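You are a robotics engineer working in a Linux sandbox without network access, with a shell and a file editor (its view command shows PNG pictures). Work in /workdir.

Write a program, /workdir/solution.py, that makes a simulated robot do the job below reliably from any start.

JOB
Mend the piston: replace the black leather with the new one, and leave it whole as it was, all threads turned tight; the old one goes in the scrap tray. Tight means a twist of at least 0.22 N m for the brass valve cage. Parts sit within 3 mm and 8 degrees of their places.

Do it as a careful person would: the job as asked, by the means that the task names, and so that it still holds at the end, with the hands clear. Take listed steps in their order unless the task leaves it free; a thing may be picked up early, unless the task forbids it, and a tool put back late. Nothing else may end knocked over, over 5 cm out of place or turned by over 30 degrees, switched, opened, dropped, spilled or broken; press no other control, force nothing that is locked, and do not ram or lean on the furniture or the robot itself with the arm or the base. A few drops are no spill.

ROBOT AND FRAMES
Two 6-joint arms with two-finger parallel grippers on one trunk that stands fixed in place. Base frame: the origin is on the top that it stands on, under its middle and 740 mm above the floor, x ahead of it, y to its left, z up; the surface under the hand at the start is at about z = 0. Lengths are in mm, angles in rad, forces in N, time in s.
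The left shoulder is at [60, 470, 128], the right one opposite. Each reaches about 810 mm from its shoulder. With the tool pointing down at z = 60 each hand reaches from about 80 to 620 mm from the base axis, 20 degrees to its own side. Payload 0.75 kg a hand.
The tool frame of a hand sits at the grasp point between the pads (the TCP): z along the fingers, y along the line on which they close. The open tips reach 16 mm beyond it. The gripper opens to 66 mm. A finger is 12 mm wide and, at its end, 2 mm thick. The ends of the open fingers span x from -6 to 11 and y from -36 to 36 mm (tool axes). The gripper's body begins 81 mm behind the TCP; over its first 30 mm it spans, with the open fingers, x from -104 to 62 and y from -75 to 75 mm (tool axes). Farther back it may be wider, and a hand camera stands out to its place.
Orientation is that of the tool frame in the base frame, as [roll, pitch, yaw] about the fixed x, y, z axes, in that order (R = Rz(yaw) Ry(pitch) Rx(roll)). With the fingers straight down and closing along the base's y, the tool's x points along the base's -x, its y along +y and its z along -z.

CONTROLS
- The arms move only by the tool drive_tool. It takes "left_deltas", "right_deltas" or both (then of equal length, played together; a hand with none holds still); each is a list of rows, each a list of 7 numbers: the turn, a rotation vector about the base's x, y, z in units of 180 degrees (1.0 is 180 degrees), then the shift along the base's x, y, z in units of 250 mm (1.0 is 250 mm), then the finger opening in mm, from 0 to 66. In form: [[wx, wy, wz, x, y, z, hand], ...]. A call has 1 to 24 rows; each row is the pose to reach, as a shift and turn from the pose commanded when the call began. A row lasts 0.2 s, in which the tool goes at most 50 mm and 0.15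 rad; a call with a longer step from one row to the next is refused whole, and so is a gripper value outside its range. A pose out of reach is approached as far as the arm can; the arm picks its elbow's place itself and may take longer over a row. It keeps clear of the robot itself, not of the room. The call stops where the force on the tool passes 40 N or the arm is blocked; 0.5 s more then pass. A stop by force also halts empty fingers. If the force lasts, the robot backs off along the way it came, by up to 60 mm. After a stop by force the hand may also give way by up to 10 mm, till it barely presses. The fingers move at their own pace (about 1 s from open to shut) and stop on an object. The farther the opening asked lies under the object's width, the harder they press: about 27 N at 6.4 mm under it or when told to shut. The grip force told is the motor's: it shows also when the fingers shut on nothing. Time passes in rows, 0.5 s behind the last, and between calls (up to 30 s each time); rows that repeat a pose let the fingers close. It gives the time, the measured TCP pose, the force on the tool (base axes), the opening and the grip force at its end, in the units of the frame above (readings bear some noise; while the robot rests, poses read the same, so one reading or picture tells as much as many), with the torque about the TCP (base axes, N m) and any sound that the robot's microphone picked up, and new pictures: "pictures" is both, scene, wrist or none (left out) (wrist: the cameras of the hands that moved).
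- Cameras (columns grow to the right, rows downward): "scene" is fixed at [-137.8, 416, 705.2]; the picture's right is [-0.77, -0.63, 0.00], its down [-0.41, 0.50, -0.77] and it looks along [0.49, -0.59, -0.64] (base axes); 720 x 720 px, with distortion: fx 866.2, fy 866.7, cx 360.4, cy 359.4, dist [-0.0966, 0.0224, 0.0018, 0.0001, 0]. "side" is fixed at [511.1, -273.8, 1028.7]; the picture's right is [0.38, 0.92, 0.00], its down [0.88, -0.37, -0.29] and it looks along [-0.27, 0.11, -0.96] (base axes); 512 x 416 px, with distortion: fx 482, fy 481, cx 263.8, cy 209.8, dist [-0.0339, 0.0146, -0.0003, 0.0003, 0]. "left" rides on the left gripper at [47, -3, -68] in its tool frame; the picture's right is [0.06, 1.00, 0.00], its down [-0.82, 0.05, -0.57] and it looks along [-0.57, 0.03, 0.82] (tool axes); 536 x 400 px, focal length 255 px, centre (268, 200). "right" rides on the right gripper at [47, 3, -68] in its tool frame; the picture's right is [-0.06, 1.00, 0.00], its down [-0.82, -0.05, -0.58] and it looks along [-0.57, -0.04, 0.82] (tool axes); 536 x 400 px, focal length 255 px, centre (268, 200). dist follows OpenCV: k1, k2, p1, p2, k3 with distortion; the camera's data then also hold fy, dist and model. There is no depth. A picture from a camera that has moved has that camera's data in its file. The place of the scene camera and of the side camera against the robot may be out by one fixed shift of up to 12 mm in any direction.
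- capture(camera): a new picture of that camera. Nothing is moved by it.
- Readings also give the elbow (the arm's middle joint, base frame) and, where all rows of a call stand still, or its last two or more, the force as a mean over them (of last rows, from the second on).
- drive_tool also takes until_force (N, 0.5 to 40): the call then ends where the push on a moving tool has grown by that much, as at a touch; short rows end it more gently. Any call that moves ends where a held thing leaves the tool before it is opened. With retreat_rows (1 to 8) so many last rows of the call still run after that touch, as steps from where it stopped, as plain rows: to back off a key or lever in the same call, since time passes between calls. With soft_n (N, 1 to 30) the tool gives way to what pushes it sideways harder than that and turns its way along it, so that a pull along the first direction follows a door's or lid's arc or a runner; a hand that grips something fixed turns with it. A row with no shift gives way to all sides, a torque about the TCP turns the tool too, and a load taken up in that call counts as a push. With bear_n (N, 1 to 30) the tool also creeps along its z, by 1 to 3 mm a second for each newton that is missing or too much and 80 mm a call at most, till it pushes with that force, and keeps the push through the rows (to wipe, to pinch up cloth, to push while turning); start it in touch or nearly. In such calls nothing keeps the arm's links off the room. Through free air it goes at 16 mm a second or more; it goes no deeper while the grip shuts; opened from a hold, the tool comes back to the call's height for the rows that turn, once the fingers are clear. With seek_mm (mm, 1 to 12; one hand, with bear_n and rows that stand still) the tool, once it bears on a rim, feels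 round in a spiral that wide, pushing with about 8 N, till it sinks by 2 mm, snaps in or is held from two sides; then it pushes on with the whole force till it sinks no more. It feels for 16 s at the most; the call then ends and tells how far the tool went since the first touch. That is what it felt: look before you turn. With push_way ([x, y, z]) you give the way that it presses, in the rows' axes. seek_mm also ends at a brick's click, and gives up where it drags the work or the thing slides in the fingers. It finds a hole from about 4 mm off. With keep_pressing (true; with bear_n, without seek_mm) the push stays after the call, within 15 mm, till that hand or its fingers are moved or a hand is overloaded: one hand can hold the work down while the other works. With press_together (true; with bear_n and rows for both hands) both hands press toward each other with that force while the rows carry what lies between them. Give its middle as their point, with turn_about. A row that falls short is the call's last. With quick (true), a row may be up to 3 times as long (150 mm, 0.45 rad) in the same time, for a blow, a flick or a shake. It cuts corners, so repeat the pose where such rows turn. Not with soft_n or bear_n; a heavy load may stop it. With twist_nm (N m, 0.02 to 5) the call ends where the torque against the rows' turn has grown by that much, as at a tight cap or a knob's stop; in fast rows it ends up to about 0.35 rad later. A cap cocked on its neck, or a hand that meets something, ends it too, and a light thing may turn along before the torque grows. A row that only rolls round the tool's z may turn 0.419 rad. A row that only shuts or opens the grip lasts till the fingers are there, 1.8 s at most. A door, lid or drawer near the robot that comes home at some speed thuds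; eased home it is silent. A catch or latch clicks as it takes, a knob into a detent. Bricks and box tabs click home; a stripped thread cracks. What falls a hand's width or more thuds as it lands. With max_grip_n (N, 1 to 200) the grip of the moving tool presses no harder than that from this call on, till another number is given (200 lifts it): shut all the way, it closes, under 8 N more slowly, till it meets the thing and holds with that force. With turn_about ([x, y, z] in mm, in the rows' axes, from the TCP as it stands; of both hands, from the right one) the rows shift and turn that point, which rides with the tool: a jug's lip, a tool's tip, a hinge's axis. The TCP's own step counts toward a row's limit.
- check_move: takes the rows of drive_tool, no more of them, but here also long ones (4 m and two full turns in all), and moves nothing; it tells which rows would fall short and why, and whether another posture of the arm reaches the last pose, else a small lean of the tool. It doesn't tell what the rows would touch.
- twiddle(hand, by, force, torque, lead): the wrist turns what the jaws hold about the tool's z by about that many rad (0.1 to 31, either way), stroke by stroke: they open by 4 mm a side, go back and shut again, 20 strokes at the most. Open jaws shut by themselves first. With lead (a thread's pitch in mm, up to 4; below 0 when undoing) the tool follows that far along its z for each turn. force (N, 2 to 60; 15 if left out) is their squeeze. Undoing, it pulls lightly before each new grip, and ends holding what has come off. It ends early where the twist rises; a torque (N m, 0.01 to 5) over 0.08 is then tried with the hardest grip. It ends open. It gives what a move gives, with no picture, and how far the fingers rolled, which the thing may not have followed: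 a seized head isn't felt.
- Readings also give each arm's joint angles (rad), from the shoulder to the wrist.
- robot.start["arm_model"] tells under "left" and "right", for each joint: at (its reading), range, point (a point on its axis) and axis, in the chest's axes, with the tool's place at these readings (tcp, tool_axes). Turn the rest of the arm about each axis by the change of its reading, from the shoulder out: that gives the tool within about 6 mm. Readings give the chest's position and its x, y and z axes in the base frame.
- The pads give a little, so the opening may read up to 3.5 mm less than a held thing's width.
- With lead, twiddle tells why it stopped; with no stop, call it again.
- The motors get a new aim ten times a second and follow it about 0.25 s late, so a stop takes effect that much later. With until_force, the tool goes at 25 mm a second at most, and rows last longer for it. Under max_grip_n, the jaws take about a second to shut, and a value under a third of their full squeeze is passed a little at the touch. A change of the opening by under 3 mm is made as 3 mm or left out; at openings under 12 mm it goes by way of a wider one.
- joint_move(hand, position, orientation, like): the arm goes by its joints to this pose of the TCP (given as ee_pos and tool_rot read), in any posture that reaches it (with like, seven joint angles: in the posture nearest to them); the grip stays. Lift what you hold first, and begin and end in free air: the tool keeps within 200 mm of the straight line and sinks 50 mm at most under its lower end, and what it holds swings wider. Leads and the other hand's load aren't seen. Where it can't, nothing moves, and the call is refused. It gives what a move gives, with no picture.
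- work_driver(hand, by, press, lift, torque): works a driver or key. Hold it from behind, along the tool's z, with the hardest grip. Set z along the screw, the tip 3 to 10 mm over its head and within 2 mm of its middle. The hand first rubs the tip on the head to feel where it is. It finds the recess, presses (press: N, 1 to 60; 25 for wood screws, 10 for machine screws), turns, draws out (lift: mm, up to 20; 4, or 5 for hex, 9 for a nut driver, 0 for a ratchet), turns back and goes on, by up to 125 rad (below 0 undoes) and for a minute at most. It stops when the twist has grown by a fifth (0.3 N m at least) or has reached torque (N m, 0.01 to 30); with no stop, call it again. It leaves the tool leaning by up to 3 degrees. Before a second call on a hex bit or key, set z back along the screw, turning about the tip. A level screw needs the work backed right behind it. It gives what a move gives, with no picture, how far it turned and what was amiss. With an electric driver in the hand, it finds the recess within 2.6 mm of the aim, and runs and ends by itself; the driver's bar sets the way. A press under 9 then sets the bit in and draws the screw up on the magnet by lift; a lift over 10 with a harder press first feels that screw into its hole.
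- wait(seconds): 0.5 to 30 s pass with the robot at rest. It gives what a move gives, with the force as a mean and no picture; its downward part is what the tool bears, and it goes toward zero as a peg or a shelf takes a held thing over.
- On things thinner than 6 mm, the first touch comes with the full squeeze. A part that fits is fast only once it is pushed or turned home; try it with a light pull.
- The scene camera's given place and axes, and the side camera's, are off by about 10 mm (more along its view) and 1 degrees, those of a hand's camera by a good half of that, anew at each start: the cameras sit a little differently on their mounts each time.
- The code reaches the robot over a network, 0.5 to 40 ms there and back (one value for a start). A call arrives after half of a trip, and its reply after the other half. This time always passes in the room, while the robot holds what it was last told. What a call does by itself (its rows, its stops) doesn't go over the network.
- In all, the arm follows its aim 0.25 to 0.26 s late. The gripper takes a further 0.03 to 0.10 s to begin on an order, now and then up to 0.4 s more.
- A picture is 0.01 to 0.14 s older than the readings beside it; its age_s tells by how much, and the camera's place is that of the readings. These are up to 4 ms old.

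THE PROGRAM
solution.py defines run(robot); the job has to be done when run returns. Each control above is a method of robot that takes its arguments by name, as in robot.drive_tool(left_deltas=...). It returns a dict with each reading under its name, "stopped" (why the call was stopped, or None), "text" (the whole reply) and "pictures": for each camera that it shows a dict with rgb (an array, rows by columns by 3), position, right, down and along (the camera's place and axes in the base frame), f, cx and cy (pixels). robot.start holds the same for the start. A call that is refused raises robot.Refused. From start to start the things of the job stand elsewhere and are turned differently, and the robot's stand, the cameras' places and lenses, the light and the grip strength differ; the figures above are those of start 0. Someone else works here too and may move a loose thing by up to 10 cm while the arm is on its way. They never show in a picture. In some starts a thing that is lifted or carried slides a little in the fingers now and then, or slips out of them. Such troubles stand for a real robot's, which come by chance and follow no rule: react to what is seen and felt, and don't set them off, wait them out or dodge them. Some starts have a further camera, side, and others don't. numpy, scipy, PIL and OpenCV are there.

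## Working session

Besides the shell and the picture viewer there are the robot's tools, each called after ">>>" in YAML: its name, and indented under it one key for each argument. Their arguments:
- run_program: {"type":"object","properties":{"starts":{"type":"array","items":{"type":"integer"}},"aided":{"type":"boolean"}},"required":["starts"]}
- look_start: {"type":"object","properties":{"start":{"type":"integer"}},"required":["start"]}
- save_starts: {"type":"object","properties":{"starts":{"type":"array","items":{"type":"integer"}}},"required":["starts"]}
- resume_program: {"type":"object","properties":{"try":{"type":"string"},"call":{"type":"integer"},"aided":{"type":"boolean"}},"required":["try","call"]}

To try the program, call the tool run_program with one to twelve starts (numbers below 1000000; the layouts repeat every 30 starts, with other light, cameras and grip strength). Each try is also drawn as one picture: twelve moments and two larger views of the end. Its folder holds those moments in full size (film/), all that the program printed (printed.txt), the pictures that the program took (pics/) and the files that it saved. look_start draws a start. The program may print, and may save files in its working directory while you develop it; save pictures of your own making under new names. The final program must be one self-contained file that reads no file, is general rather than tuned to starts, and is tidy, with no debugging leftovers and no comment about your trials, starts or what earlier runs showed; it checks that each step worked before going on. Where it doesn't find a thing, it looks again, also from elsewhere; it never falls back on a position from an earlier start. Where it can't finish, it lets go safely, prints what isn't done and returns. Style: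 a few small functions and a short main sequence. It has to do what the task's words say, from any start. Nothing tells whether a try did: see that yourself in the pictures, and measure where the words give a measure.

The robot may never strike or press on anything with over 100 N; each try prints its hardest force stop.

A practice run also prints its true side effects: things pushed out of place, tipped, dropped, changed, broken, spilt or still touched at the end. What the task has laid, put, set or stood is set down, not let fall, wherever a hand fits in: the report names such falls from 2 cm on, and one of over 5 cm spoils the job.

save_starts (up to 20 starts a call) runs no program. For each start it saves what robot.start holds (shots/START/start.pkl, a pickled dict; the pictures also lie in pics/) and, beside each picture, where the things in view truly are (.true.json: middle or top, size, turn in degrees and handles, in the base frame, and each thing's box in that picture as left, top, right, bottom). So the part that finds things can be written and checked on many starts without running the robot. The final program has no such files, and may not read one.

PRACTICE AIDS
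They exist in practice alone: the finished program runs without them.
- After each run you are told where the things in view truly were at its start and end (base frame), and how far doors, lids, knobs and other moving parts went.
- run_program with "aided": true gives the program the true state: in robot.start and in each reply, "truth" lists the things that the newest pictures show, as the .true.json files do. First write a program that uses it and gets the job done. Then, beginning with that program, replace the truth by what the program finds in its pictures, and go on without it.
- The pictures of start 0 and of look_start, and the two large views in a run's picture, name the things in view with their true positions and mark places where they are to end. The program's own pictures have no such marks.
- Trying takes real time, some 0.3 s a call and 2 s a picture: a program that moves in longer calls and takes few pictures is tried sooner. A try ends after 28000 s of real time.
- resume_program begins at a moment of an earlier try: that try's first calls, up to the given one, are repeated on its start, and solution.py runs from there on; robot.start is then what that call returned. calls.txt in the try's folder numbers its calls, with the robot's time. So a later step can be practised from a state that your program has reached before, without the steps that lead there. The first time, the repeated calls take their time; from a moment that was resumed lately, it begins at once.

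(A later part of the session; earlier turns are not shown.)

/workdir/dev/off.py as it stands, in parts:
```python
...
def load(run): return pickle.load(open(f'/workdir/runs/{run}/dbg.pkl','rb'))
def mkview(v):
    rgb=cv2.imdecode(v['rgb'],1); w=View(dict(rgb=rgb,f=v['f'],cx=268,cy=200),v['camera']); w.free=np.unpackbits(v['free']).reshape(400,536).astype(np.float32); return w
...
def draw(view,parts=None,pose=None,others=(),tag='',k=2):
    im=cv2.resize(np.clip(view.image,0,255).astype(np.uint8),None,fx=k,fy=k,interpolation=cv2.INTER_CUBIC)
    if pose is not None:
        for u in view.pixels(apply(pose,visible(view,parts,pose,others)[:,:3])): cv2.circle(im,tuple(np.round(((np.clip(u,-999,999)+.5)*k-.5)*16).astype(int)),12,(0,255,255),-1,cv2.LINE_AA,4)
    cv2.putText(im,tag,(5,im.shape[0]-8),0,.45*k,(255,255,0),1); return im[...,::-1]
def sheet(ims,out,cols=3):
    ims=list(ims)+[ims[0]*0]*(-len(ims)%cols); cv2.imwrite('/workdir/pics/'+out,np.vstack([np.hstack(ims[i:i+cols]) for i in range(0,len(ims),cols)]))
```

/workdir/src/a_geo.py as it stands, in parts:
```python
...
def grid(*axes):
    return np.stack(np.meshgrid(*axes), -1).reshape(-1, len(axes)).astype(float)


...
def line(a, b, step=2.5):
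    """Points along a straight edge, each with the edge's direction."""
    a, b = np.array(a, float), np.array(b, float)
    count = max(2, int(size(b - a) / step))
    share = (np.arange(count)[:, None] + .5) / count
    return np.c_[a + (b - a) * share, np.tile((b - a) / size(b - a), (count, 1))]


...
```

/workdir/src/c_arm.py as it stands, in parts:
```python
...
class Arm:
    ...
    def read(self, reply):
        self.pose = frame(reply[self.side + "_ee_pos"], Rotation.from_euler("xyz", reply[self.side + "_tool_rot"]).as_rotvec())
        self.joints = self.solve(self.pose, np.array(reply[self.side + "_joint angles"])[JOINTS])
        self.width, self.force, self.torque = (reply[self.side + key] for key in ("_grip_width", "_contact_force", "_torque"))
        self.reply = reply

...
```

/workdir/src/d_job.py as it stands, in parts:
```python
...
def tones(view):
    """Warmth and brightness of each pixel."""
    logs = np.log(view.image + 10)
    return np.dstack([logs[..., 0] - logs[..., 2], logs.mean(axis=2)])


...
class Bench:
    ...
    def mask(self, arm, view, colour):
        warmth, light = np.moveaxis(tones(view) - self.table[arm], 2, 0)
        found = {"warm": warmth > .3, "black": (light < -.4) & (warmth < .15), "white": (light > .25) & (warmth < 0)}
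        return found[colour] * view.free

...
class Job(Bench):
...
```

>>> run_program:
  starts: [3,4,11,13,19,28]

```text
start 3: the program ran to its end; ended at 34 s after 17 calls; force stops 0; side effects: none; picture: runs/021_start3/film.png
truly, at the start (base frame, mm): piston body middle [245.0, -70.0, 61.0], turned -90.0 degrees; new leather middle [178.0, -248.0, 9.0], turned -153.0 degrees; brass spacer ring middle [245.0, -70.0, 55.0], turned -90.0 degrees; new leather middle [245.0, -70.0, 77.0], turned -90.0 degrees; brass poppet middle [245.0, -70.0, 109.0], turned -90.0 degrees; brass valve cage middle [245.0, -70.0, 116.0], turned -90.0 degrees; black leather middle [245.0, -70.0, 47.0], turned -90.0 degrees; scrap tray top [382.0, 135.0, 4.0], turned 4.0 degrees; scrap tray middle [382.0, 135.0, 15.0], turned -86.0 degrees; piston leaflet middle [480.0, -298.0, 133.0], turned -88.0 degrees
truly, at the end (base frame, mm): piston body middle [245.0, -70.0, 61.0], turned -90.0 degrees; new leather middle [178.0, -248.0, 9.0], turned -153.0 degrees; brass spacer ring middle [245.0, -70.0, 55.0], turned -90.0 degrees; new leather middle [245.0, -70.0, 77.0], turned -90.0 degrees; brass poppet middle [245.0, -70.0, 109.0], turned -90.0 degrees; brass valve cage middle [245.0, -70.0, 116.0], turned -90.0 degrees; black leather middle [245.0, -70.0, 47.0], turned -90.0 degrees; scrap tray top [382.0, 135.0, 4.0], turned 4.0 degrees; scrap tray middle [382.0, 135.0, 15.0], turned -86.0 degrees; piston leaflet middle [480.0, -298.0, 133.0], turned -88.0 degrees
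survey  call 0 t=0
  [1/v-1] calibrate<survey<run m=0.99 [0.3 5.7 0.3] tilt[ 0.2 -0.1] yaw 0  0.9s
  [2/v-1] calibrate<survey<run m=0.97 [-0.9  2.2  1.1] tilt[-0.2  0.6] yaw 0  0.8s
  [3/v0] spot_tray<find_tray<survey m=0.93 [375.1 122.9  -9.6] tilt[ 0.8 -0.4] yaw -85  4.0s
   spot_piston nothing
  [4/v2] spot_piston<survey<run m=0.68 [250.9 -49.9   1.3] tilt[-1.3 -3. ] yaw -3  1.3s
  [5/v3] spot_piston<survey<run m=0.59 [269.9 -65.   10.3] tilt[ 0.  -4.4] yaw -92  1.0s
  [6/v4] see_piston<survey<run m=0.62 [236.  -52.1  -1.6] tilt[-0.1 -2.7] yaw -3  0.5s
  [7/v5] see_piston<survey<run m=0.78 [236.2 -55.7  -2. ] tilt[ 0.6 -2.4] yaw -4  0.4s
  [8/v1] spot<survey<run m=0.65 [ 186.8 -224.8   -3.5] tilt[ 0.9 -2.9] yaw -0 stances [0.65, 0.56, 0.67] 1.9s
  [9/v2] spot<survey<run m=0.80 [ 173.1 -226.5    1.7] tilt[ 0.1 -2. ] inv yaw -0 stances [0.64, 0.8, 0] 0.5s
  [10/v3] spot<survey<run m=0.91 [313.9 -52.1  24. ] tilt[57.  -2.3] UP0.09 yaw -2 stances [0.61, 0.5, 0.91] 0.4s
RESULT [236.2 -55.7  -2. ] tilt[ 0.6 -2.4] yaw -4 | [313.9 -52.1  24. ] tilt[57.  -2.3] UP0.09 yaw -2 | [375.1 122.9  -9.6] tilt[ 0.8 -0.4] yaw -85 22260
  -> roomiest [327.9 -52.6  34. ] tilt[ 0. -0.] inv yaw -2 crowding 51
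slant 1.4840242044721115
  -> roomiest [ 249.8 -248.9   82.5] tilt[-0.2 -2.5] inv yaw 90 crowding 0
  -> roomiest [ 279.7 -348.8   12.1] tilt[-1.  -2.2] inv yaw 89 crowding 31
  -> roomiest [115.3 -49.3  30.1] tilt[ 1.2 -2.2] inv yaw 103 crowding 51
  -> roomiest [130.   41.2  21.3] tilt[ 1.2 -2.2] inv yaw 102 crowding 45

start 4: the program ran to its end; ended at 38 s after 21 calls; force stops 0; side effects: none; picture: runs/021_start4/film.png
truly, at the start (base frame, mm): piston body middle [345.0, -70.0, 61.0], turned -90.0 degrees; new leather middle [261.0, -259.0, 9.0], turned 66.0 degrees; brass spacer ring middle [345.0, -70.0, 55.0], turned -90.0 degrees; new leather middle [345.0, -70.0, 77.0], turned -90.0 degrees; brass poppet middle [345.0, -70.0, 109.0], turned -90.0 degrees; brass valve cage middle [345.0, -70.0, 116.0], turned -90.0 degrees; black leather middle [345.0, -70.0, 47.0], turned -90.0 degrees; scrap tray top [515.0, 182.0, 4.0], turned 15.0 degrees; piston leaflet middle [557.0, -179.0, 133.0], turned -88.0 degrees; scrap tray middle [515.0, 182.0, 15.0], turned -75.0 degrees
truly, at the end (base frame, mm): piston body middle [345.0, -70.0, 61.0], turned -90.0 degrees; new leather middle [261.0, -259.0, 9.0], turned 66.0 degrees; brass spacer ring middle [345.0, -70.0, 55.0], turned -90.0 degrees; new leather middle [345.0, -70.0, 77.0], turned -90.0 degrees; brass poppet middle [345.0, -70.0, 109.0], turned -90.0 degrees; brass valve cage middle [345.0, -70.0, 116.0], turned -90.0 degrees; black leather middle [345.0, -70.0, 47.0], turned -90.0 degrees; scrap tray top [515.0, 182.0, 4.0], turned 15.0 degrees; piston leaflet middle [557.0, -179.0, 133.0], turned -88.0 degrees; scrap tray middle [515.0, 182.0, 15.0], turned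 -75.0 degrees
survey  call 0 t=0
  [1/v-1] calibrate<survey<run m=0.95 [-2.7  3.5 11.6] tilt[-0.1 -0.3] yaw 1  0.8s
  [2/v-1] calibrate<survey<run m=0.95 [-5.7  5.6  8.4] tilt[-0.6 -0.1] yaw -1  0.9s
  [3/v0] spot_tray<find_tray<survey m=0.93 [509.1 170.1 -13.3] tilt[2.4 0.2] yaw -74  4.0s
   spot_piston nothing
  [4/v2] spot_piston<survey<run m=0.74 [333.5 -71.3  -7.4] tilt[0.2 0.8] yaw 4  1.2s
  [5/v3] spot_piston<survey<run m=0.76 [333.9 -76.8  -9.3] tilt[-0.8  1.5] yaw 3  1.1s
  [6/v4] see_piston<survey<run m=0.81 [348.  -80.4  -0.6] tilt[0.3 1.9] yaw 4  0.5s
  [7/v5] see_piston<survey<run m=0.86 [348.1 -79.8  -0.5] tilt[-0.3  1.8] yaw 4  0.5s
  [8/v1] spot<survey<run m=0.73 [ 250.2 -266.9   -0.4] tilt[0.3 1.3] yaw -0 stances [0.73, 0.63, 0] 0.5s
  [9/v2] spot<survey<run m=0.81 [ 261.2 -266.7   -0.2] tilt[0.1 1.6] yaw -0 stances [0.81, 0.71, 0] 0.6s
  [10/v3] spot<survey<run m=0.85 [ 260.6 -273.1    1.9] tilt[-0.2  1.6] yaw -0 stances [0.85, 0.87, 0] 0.4s
RESULT [348.1 -79.8  -0.5] tilt[-0.3  1.8] yaw 4 | [ 260.6 -273.1    1.9] tilt[-0.2  1.6] yaw -0 | [509.1 170.1 -13.3] tilt[2.4 0.2] yaw -74 16422
  -> roomiest [ 261.9 -271.1   22.8] tilt[-0.2  1.6] inv yaw 44 crowding 41
slant 0.0
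  -> roomiest [203.6 -32.5  90. ] tilt[-0.9  1.6] inv yaw 72 crowding 0
  -> roomiest [ 340.6 -362.4   24.4] tilt[0.7 1.7] inv yaw 81 crowding 0
  -> roomiest [ 354.3 -257.2   35. ] tilt[0.2 1.8] inv yaw 116 crowding 19
  -> roomiest [129.8  57.5  19.5] tilt[-1.1  1.4] inv yaw 82 crowding 41

start 11: the program ran to its end; ended at 35 s after 16 calls; force stops 0; side effects: none; picture: runs/021_start11/film.png
truly, at the start (base frame, mm): piston body middle [195.0, -120.0, 61.0], turned -90.0 degrees; new leather middle [117.0, -317.0, 9.0], turned 80.0 degrees; brass spacer ring middle [195.0, -120.0, 55.0], turned -90.0 degrees; new leather middle [195.0, -120.0, 77.0], turned -90.0 degrees; brass poppet middle [195.0, -120.0, 109.0], turned -90.0 degrees; brass valve cage middle [195.0, -120.0, 116.0], turned -90.0 degrees; black leather middle [195.0, -120.0, 47.0], turned -90.0 degrees; scrap tray top [413.0, 164.0, 4.0], turned -13.0 degrees; piston leaflet middle [402.0, -250.0, 133.0], turned -110.0 degrees; scrap tray middle [413.0, 164.0, 15.0], turned -103.0 degrees
truly, at the end (base frame, mm): piston body middle [195.0, -120.0, 61.0], turned -90.0 degrees; new leather middle [117.0, -317.0, 9.0], turned 80.0 degrees; brass spacer ring middle [195.0, -120.0, 55.0], turned -90.0 degrees; new leather middle [195.0, -120.0, 77.0], turned -90.0 degrees; brass poppet middle [195.0, -120.0, 109.0], turned -90.0 degrees; brass valve cage middle [195.0, -120.0, 116.0], turned -90.0 degrees; black leather middle [195.0, -120.0, 47.0], turned -90.0 degrees; scrap tray top [413.0, 164.0, 4.0], turned -13.0 degrees; piston leaflet middle [402.0, -250.0, 133.0], turned -110.0 degrees; scrap tray middle [413.0, 164.0, 15.0], turned -103.0 degrees
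survey  call 0 t=0
  [1/v-1] calibrate<survey<run m=0.93 [-1.8 -1.4  2.3] tilt[-0.3  0.3] yaw 0  0.9s
  [2/v-1] calibrate<survey<run m=0.99 [  6.7  -0.3 -10.5] tilt[-0.1  0.2] yaw -0  0.8s
  [3/v0] spot_tray<find_tray<survey m=0.92 [411.4 174.  -18.9] tilt[-0.3 -1. ] yaw -101  4.2s
  [4/v1] spot_piston<survey<run m=0.69 [ 202.4 -125.1   -8.7] tilt[-0.7  0.5] yaw -1  1.1s
  [5/v2] spot_piston<survey<run m=0.77 [ 205.4 -125.3   -6.3] tilt[-1.8  1.1] yaw -1  1.2s
  [6/v3] spot_piston<survey<run m=0.76 [ 201.4 -123.8   -6.9] tilt[-0.9  1.1] yaw -1  1.2s
  [7/v4] see_piston<survey<run m=0.84 [ 201.7 -122.5   -1.3] tilt[-1.7  0.9] yaw -1  0.5s
  [8/v5] see_piston<survey<run m=0.86 [ 200.4 -121.7   -1.4] tilt[-1.5  0.9] yaw -1  0.4s
  [9/v1] spot<survey<run m=0.67 [ 347.5 -125.    23.5] tilt[ 48.8 -30. ] UP0.03 yaw -32 stances [0.41, 0.49, 0.67] 2.7s
  [10/v2] spot<survey<run m=0.80 [ 122.4 -322.2   -0.9] tilt[-0.   1.6] yaw 0 stances [0.8, 0.71, 0] 0.4s
  [11/v3] spot<survey<run m=0.82 [456.  125.2  19.2] tilt[ 54.2 -13.5] UP0.22 yaw -14 stances [0.44, 0.41, 0.82] 3.3s
RESULT [ 200.4 -121.7   -1.4] tilt[-1.5  0.9] yaw -1 | [ 122.4 -322.2   -0.9] tilt[-0.   1.6] yaw 0 | [411.4 174.  -18.9] tilt[-0.3 -1. ] yaw -101 26320
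  -> roomiest [ 123.2 -319.7   20. ] tilt[-0.   1.6] inv yaw 67 crowding 35
slant 0.0
  -> roomiest [ 142.6 -228.6   89.2] tilt[-1.5  0.9] inv yaw 71 crowding 0
  -> roomiest [ 236.  -288.    20.3] tilt[-1.   1.4] inv yaw 46 crowding 43
  -> roomiest [144.4  -2.7  31.1] tilt[-1.6  0.6] inv yaw 80 crowding 37
  -> roomiest [280.3  12.2  18.8] tilt[-1.4  1. ] inv yaw 65 crowding 4

start 13: the program ran to its end; ended at 31 s after 15 calls; force stops 0; side effects: none; picture: runs/021_start13/film.png
truly, at the start (base frame, mm): piston body middle [245.0, -170.0, 61.0], turned -90.0 degrees; new leather middle [285.0, -344.0, 9.0], turned -177.0 degrees; brass spacer ring middle [245.0, -170.0, 55.0], turned -90.0 degrees; new leather middle [245.0, -170.0, 77.0], turned -90.0 degrees; brass poppet middle [245.0, -170.0, 109.0], turned -90.0 degrees; brass valve cage middle [245.0, -170.0, 116.0], turned -90.0 degrees; black leather middle [245.0, -170.0, 47.0], turned -90.0 degrees; scrap tray top [454.0, 153.0, 4.0], turned -22.0 degrees; piston leaflet middle [470.0, -342.0, 133.0], turned -95.0 degrees
truly, at the end (base frame, mm): piston body middle [245.0, -170.0, 61.0], turned -90.0 degrees; new leather middle [285.0, -344.0, 9.0], turned -177.0 degrees; brass spacer ring middle [245.0, -170.0, 55.0], turned -90.0 degrees; new leather middle [245.0, -170.0, 77.0], turned -90.0 degrees; brass poppet middle [245.0, -170.0, 109.0], turned -90.0 degrees; brass valve cage middle [245.0, -170.0, 116.0], turned -90.0 degrees; black leather middle [245.0, -170.0, 47.0], turned -90.0 degrees; scrap tray top [454.0, 153.0, 4.0], turned -22.0 degrees; piston leaflet middle [470.0, -342.0, 133.0], turned -95.0 degrees; scrap tray middle [454.0, 153.0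, 15.0], turned -112.0 degrees
survey  call 0 t=0
  [1/v-1] calibrate<survey<run m=0.97 [-3.3  4.4  5.6] tilt[-0.2  0.2] yaw 1  0.9s
  [2/v-1] calibrate<survey<run m=0.98 [-0.7  0.3 -7.7] tilt[-0.2  0.2] yaw 0  0.8s
  [3/v0] spot_tray<find_tray<survey m=0.94 [456.4 163.4 -22.4] tilt[ 0.  -0.9] yaw -112  4.2s
  [4/v1] spot_piston<survey<run m=0.72 [ 255.  -162.4   -5.1] tilt[-0.7 -1. ] yaw 1  1.0s
  [5/v2] spot_piston<survey<run m=0.66 [ 252.8 -153.6   -0.8] tilt[-3.4 -1.6] yaw 0  1.2s
  [6/v3] spot_piston<survey<run m=0.72 [ 254.2 -158.8   -3.6] tilt[-2.  -1.5] yaw 1  1.2s
  [7/v4] see_piston<survey<run m=0.73 [ 248.7 -157.2    0.4] tilt[ 0.1 -1.9] yaw 1  0.5s
  [8/v5] see_piston<survey<run m=0.64 [ 247.2 -158.     0.5] tilt[ 0.  -2.1] yaw 1  0.4s
  [9/v1] spot<survey<run m=0.75 [ 296.8 -337.6   -1. ] tilt[-0.2 -2.5] yaw -0 stances [0.75, 0.78, 0] 0.4s
  [10/v2] spot<survey<run m=0.73 [ 291.5 -327.5    0.5] tilt[ 0.5 -2.4] yaw -0 stances [0.73, 0.58, 0] 0.5s
  [11/v3] spot<survey<run m=0.74 [ 295.7 -333.    -4.5] tilt[-0.3 -1.7] yaw 0 stances [0.74, 0.61, 0] 0.5s
RESULT [ 247.2 -158.     0.5] tilt[ 0.  -2.1] yaw 1 | [ 296.8 -337.6   -1. ] tilt[-0.2 -2.5] yaw -0 | [456.4 163.4 -22.4] tilt[ 0.  -0.9] yaw -112 20650
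  -> roomiest [ 298.5 -337.5   20. ] tilt[-0.2 -2.5] inv yaw 29 crowding 42
slant 0.0
  -> roomiest [146.2  -8.1  93.9] tilt[ 0.8 -2. ] inv yaw 80 crowding 41
  -> roomiest [203.4 -34.8  24.6] tilt[ 0.5 -2.1] inv yaw 152 crowding 37
  -> roomiest [ 325.6 -259.5   32.8] tilt[-0.7 -2. ] inv yaw 58 crowding 48
  -> roomiest [296.5  -4.4  26.6] tilt[ 0.2 -2.1] inv yaw 43 crowding 2

start 19: the program ran to its end; ended at 37 s after 18 calls; force stops 0; side effects: none; picture: runs/021_start19/film.png
truly, at the start (base frame, mm): piston body middle [345.0, -170.0, 61.0], turned -90.0 degrees; new leather middle [369.0, -343.0, 9.0], turned 142.0 degrees; brass spacer ring middle [345.0, -170.0, 55.0], turned -90.0 degrees; new leather middle [345.0, -170.0, 77.0], turned -90.0 degrees; brass poppet middle [345.0, -170.0, 109.0], turned -90.0 degrees; brass valve cage middle [345.0, -170.0, 116.0], turned -90.0 degrees; black leather middle [345.0, -170.0, 47.0], turned -90.0 degrees; scrap tray top [345.0, 134.0, 4.0], turned 27.0 degrees; scrap tray middle [345.0, 134.0, 15.0], turned -63.0 degrees; piston leaflet middle [557.0, -364.0, 133.0], turned -95.0 degrees
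truly, at the end (base frame, mm): piston body middle [345.0, -170.0, 61.0], turned -90.0 degrees; new leather middle [369.0, -343.0, 9.0], turned 142.0 degrees; brass spacer ring middle [345.0, -170.0, 55.0], turned -90.0 degrees; new leather middle [345.0, -170.0, 77.0], turned -90.0 degrees; brass poppet middle [345.0, -170.0, 109.0], turned -90.0 degrees; brass valve cage middle [345.0, -170.0, 116.0], turned -90.0 degrees; black leather middle [345.0, -170.0, 47.0], turned -90.0 degrees; scrap tray top [345.0, 134.0, 4.0], turned 27.0 degrees; piston leaflet middle [557.0, -364.0, 133.0], turned -95.0 degrees; scrap tray middle [345.0, 134.0, 15.0], turned -63.0 degrees
survey  call 0 t=0
  [1/v-1] calibrate<survey<run m=0.96 [-4.   1.1  7.4] tilt[ 0.1 -0.2] yaw 0  0.9s
  [2/v-1] calibrate<survey<run m=0.93 [-1.8  1.7  4.3] tilt[0.1 0.3] yaw -0  0.8s
  [3/v0] spot_tray<find_tray<survey m=0.93 [357.7 134.4  -8.4] tilt[-0.3  0.1] yaw -61  4.3s
  [4/v1] spot_piston<survey<run m=0.70 [ 360.4 -182.6   -6.2] tilt[-1.2  1.1] yaw -2  1.2s
  [5/v2] spot_piston<survey<run m=0.70 [ 360.4 -184.1    0.5] tilt[-2.1  1.5] yaw -3  1.1s
  [6/v3] spot_piston<survey<run m=0.73 [ 357.8 -176.5   -5.8] tilt[-2.6  0.6] yaw -3  1.3s
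  [7/v4] see_piston<survey<run m=0.76 [ 351.3 -173.1   -0.6] tilt[-1.7  0.7] yaw -3  0.5s
  [8/v5] see_piston<survey<run m=0.77 [ 350.2 -172.9   -1.3] tilt[-1.4  0.8] yaw -3  0.4s
  [9/v1] spot<survey<run m=0.73 [ 375.1 -357.    -0.5] tilt[-1.1  0.6] yaw -0 stances [0.73, 0.69, 0] 0.5s
  [10/v2] spot<survey<run m=0.71 [ 374.3 -357.4    5.1] tilt[-1.2  0.7] yaw -0 stances [0.71, 0.59, 0] 0.5s
  [11/v3] spot<survey<run m=0.74 [ 369.6 -351.7    3. ] tilt[-0.4  0.3] yaw -0 stances [0.74, 0.64, 0] 0.4s
RESULT [ 350.2 -172.9   -1.3] tilt[-1.4  0.8] yaw -3 | [ 369.6 -351.7    3. ] tilt[-0.4  0.3] yaw -0 | [357.7 134.4  -8.4] tilt[-0.3  0.1] yaw -61 7238
  -> roomiest [ 369.4 -349.6   24. ] tilt[-0.4  0.3] inv yaw 91 crowding 27
slant 0.0
  -> roomiest [ 202.6 -199.3   88. ] tilt[-1.5  0.4] inv yaw 62 crowding 0
  -> roomiest [250.2 -33.1  20.1] tilt[-1.6  0.3] inv yaw 66 crowding 0
  -> roomiest [ 266.3 -319.5   30.7] tilt[-1.2  1. ] inv yaw -4 crowding 7
  -> roomiest [174.2  42.   20.3] tilt[-1.6 -0. ] inv yaw 97 crowding 0

start 28: the program ran to its end; ended at 33 s after 16 calls; force stops 0; side effects: none; picture: runs/021_start28/film.png
truly, at the start (base frame, mm): piston body middle [245.0, -170.0, 61.0], turned -90.0 degrees; new leather middle [337.0, -74.0, 9.0], turned -11.0 degrees; brass spacer ring middle [245.0, -170.0, 55.0], turned -90.0 degrees; new leather middle [245.0, -170.0, 77.0], turned -90.0 degrees; brass poppet middle [245.0, -170.0, 109.0], turned -90.0 degrees; brass valve cage middle [245.0, -170.0, 116.0], turned -90.0 degrees; black leather middle [245.0, -170.0, 47.0], turned -90.0 degrees; scrap tray top [379.0, 89.0, 4.0], turned 19.0 degrees; piston leaflet middle [502.0, -356.0, 133.0], turned -89.0 degrees
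truly, at the end (base frame, mm): piston body middle [245.0, -170.0, 61.0], turned -90.0 degrees; new leather middle [337.0, -74.0, 9.0], turned -11.0 degrees; brass spacer ring middle [245.0, -170.0, 55.0], turned -90.0 degrees; new leather middle [245.0, -170.0, 77.0], turned -90.0 degrees; brass poppet middle [245.0, -170.0, 109.0], turned -90.0 degrees; brass valve cage middle [245.0, -170.0, 116.0], turned -90.0 degrees; black leather middle [245.0, -170.0, 47.0], turned -90.0 degrees; scrap tray top [379.0, 89.0, 4.0], turned 19.0 degrees; piston leaflet middle [502.0, -356.0, 133.0], turned -89.0 degrees; scrap tray middle [379.0, 89.0, 15.0], turned -71.0 degrees
survey  call 0 t=0
  [1/v-1] calibrate<survey<run m=0.95 [ 5.4 -0.  -9.2] tilt[-0.1 -0.2] yaw 0  0.9s
  [2/v-1] calibrate<survey<run m=0.94 [-5.2 -5.1  9.9] tilt[-0.4  0.1] yaw 0  0.9s
  [3/v0] spot_tray<find_tray<survey m=0.93 [406.3  86.7  -5.4] tilt[-2.8 -0.7] yaw -71  4.3s
  [4/v1] spot_piston<survey<run m=0.44 [ 259.9 -196.6   -7.6] tilt[1.1 1.1] yaw -1  1.0s
  [5/v2] spot_piston<survey<run m=0.69 [ 261.1 -167.6   -0.1] tilt[-2.1 -0.2] yaw -1  1.2s
  [6/v3] spot_piston<survey<run m=0.73 [ 258.8 -167.4   -6.3] tilt[-1.7 -3.1] yaw -1  1.1s
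  [7/v4] see_piston<survey<run m=0.73 [ 256.5 -166.1   -1.9] tilt[-3.3 -2. ] yaw -0  0.5s
  [8/v5] see_piston<survey<run m=0.85 [ 252.7 -165.7    0.6] tilt[-2.  -0.4] yaw -0  0.4s
  [9/v1] spot<survey<run m=0.73 [ 260.7 -107.9   21. ] tilt[53.  21.8] UP-0.03 yaw -158 stances [0.45, 0.46, 0.73] 1.1s
  [10/v2] spot<survey<run m=0.70 [354.4 -73.9   4.6] tilt[-1.8 -0.8] yaw 0 stances [0.7, 0.7, 0] 0.5s
  [11/v3] spot<survey<run m=0.81 [353.4 -73.7  -4.5] tilt[-1.7 -0.7] yaw 0 stances [0.81, 0.62, 0] 0.4s
RESULT [ 252.7 -165.7    0.6] tilt[-2.  -0.4] yaw -0 | [353.4 -73.7  -4.5] tilt[-1.7 -0.7] yaw 0 | [406.3  86.7  -5.4] tilt[-2.8 -0.7] yaw -71 13566
  -> roomiest [354.2 -72.6  16.6] tilt[-1.7 -0.7] inv yaw 43 crowding 18
slant 0.0
  -> roomiest [ 277.  -349.    87.9] tilt[-1.9  0.7] inv yaw 69 crowding 1
  -> roomiest [174.8 -18.4  24.1] tilt[-1.8 -1. ] inv yaw 76 crowding 0
  -> roomiest [ 129.4 -108.7   33.8] tilt[-1.7 -1.1] inv yaw 79 crowding 45
  -> roomiest [281.1  10.6  25.7] tilt[-2.  -0.6] inv yaw 25 crowding 0
```

```bash
cd /workdir && cat >> dev/off.py <<'EOF'
import copy
def rest(folder,call=None,D=None):
    job=Job(types.SimpleNamespace(start=pickle.load(open('/workdir/shots/0/start.pkl','rb'))))
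    S=(D or load(folder))['snaps']; s=S[max(k for k in S if call is None or k<=call)]
    job.__dict__.update(s['job']); job.stack=[job.parts[i] for i in s['stack']]
    job.table={getattr(job,k):v for k,v in s['table'].items()}
    for p,d in zip(job.parts,s['parts']): p.__dict__.update({k:v for k,v in d.items() if k in ('pose','seat')})
    for a in (job.right,job.left): a.__dict__.update(s[a.side])
    return job
EOF
cat > dev/t10.py <<'EOF'
exec(open('/workdir/dev/off.py').read())
ims=[]
for s in (3,4,11,13,19,28):
    f=f'021_start{s}'; D=load(f); job=rest(f,D=D)
    for v in D['views'][1:4]:
        w=mkview(v); im=draw(w,k=1,tag=str(s)).copy()
        for col,c in (('white',(255,0,255)),('warm',(0,255,0))):
            m=job.mask(job.right,w,col)
            if col=='white': m=cv2.morphologyEx(m, cv2.MORPH_OPEN, np.ones((7, 7)))
            cs,_=cv2.findContours((m>0).astype(np.uint8),cv2.RETR_LIST,cv2.CHAIN_APPROX_SIMPLE); cv2.polylines(im,cs,True,c,1)
        ims.append(cv2.resize(im,None,fx=.8,fy=.8,interpolation=cv2.INTER_AREA))
sheet(ims,'masks.jpg',3)
EOF
python3 dev/t10.py
```

```text
(no output)
```

View /workdir/pics/masks.jpg

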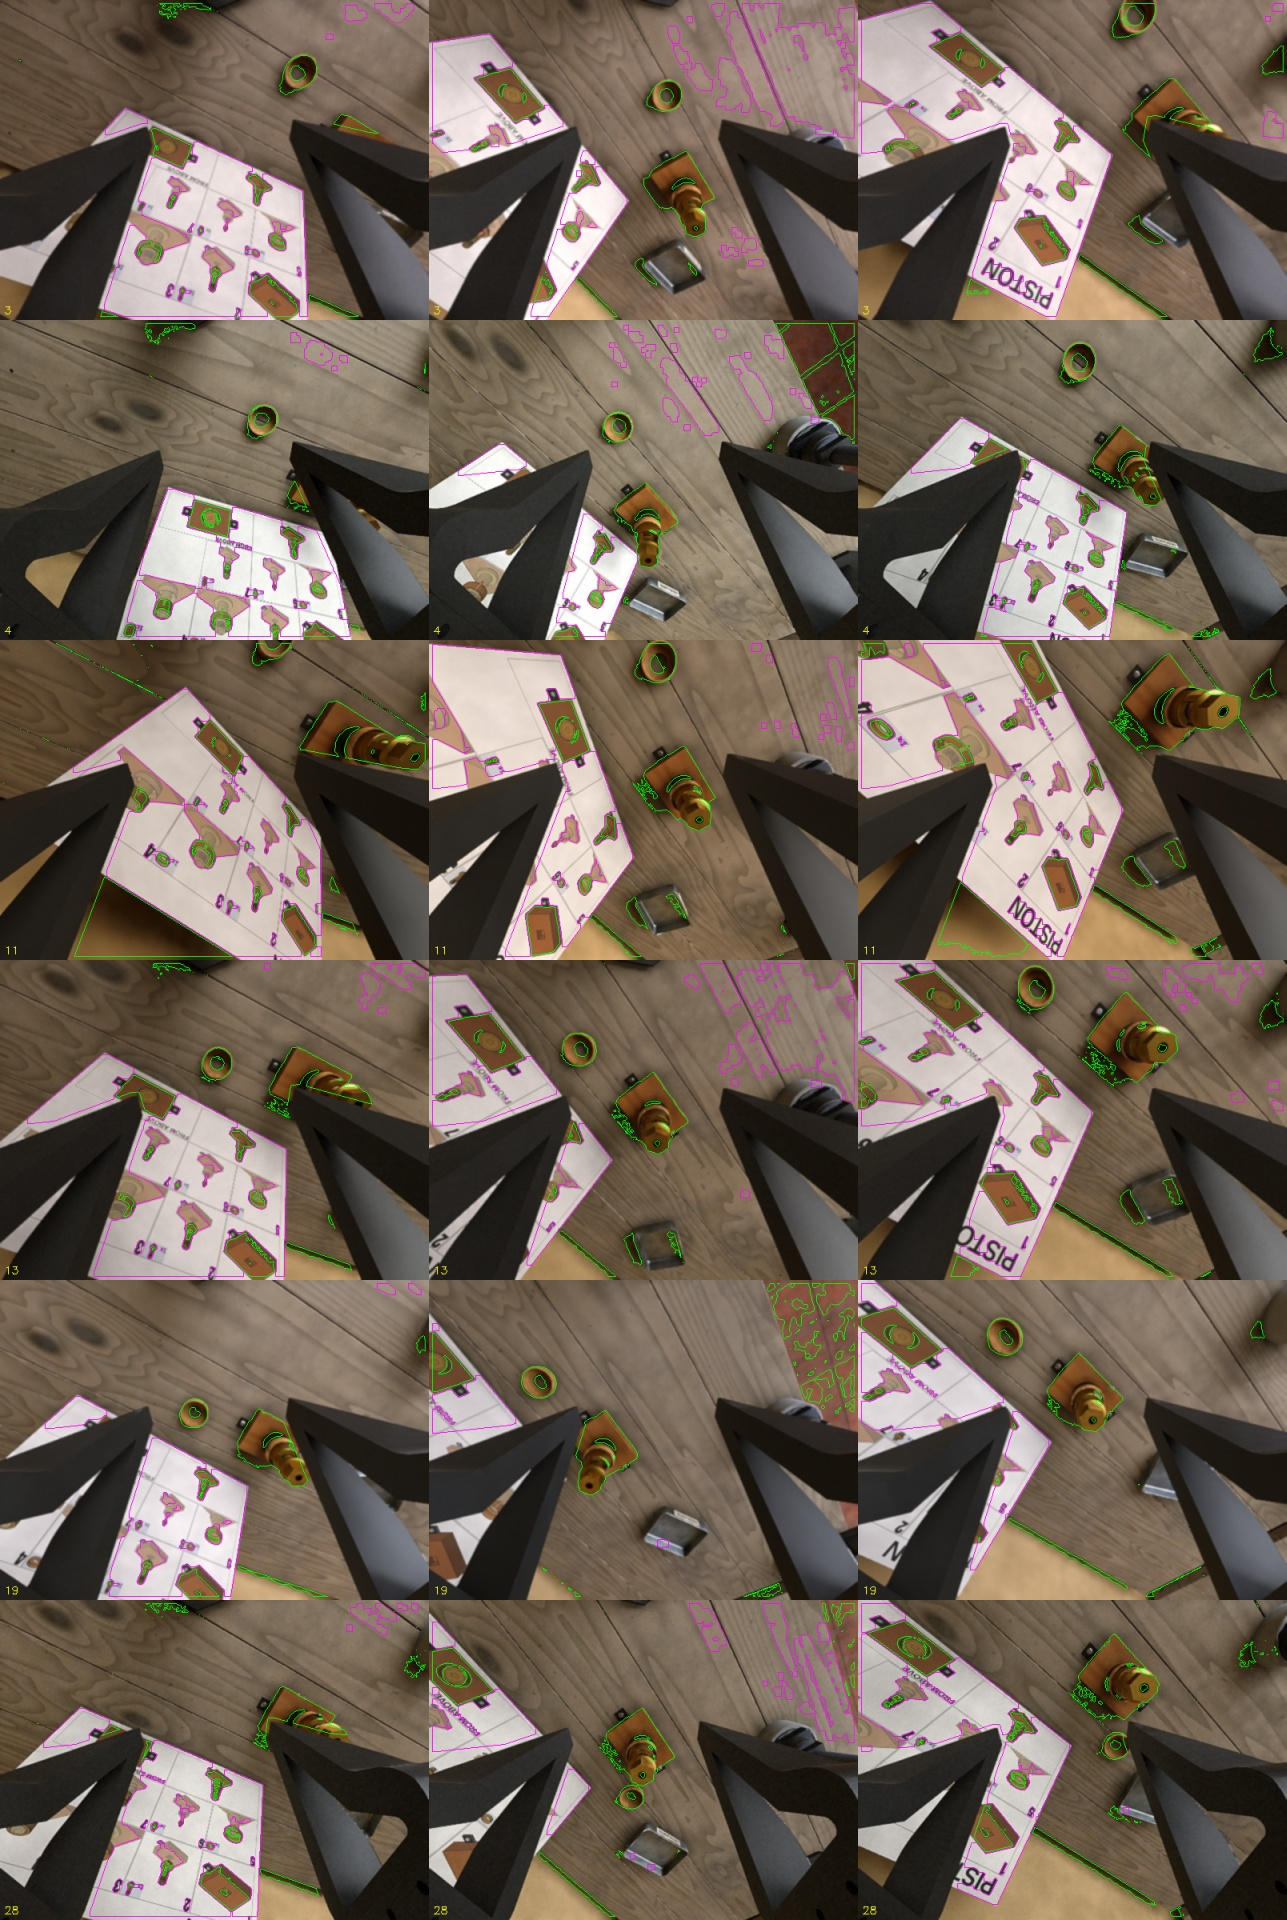

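```bash
cd /workdir && cat > dev/t11.py <<'EOF'
exec(open('/workdir/dev/off.py').read())
import matplotlib; matplotlib.use('Agg'); import matplotlib.pyplot as plt
fig,ax=plt.subplots(2,3,figsize=(15,9))
for a,s in zip(ax.flat,(3,4,11,13,19,28)):
    f=f'021_start{s}'; D=load(f); job=rest(f,D=D); P=[];C=[]
    for v in D['views'][1:4]:
        w=mkview(v); t=tones(w)-job.table[job.right]; m=w.free[::3,::3]>0
        P.append(t[::3,::3][m]); C.append(np.clip(w.image[::3,::3][m]/255,0,1))
    P=np.vstack(P); a.scatter(P[:,0],P[:,1],c=np.vstack(C)*.85,s=1); a.grid(); a.set_title(str(s)+str(job.table[job.right])); a.set_xlim(-.7,1.5); a.set_ylim(-2,1.3)
plt.tight_layout(); plt.savefig('pics/tones.png',dpi=80)
EOF
python3 dev/t11.py
```

```text
Traceback (most recent call last):
  File "/workdir/dev/t11.py", line 2, in <module>
    import matplotlib; matplotlib.use('Agg'); import matplotlib.pyplot as plt
    ^^^^^^^^^^^^^^^^^
ModuleNotFoundError: No module named 'matplotlib'
```

View /workdir/pics/tones.png

```text
The path /workdir/pics/tones.png does not exist. Please provide a valid path.
```

```bash
cd /workdir && cat > dev/t11.py <<'EOF'
exec(open('/workdir/dev/off.py').read())
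ims=[]
for s in (3,4,11,13,19,28):
    f=f'021_start{s}'; D=load(f); job=rest(f,D=D); im=np.full((400,450,3),(90,40,0),np.uint8)
    X=lambda x:np.clip(((np.asarray(x)+.7)*200).astype(int),0,449); Y=lambda y:np.clip(((1.3-np.asarray(y))*120).astype(int),0,399)
    for v in D['views'][1:4]:
        w=mkview(v); t=tones(w)-job.table[job.right]; m=w.free[::2,::2]>0
        P=t[::2,::2][m]; im[Y(P[:,1]),X(P[:,0])]=w.image[::2,::2][m][:,::-1]
    for x in (-.5,0,.5,1): cv2.line(im,(int(X(x)),0),(int(X(x)),399),(0,255,0),1)
    for y in (-1,-.5,0,.5,1): cv2.line(im,(0,int(Y(y))),(449,int(Y(y))),(0,255,0),1)
    cv2.putText(im,str(s)+str(job.table[job.right]),(5,390),0,.5,(255,255,255)); ims.append(im)
sheet(ims,'tones.png',3)
EOF
python3 dev/t11.py
```

```text
(no output)
```

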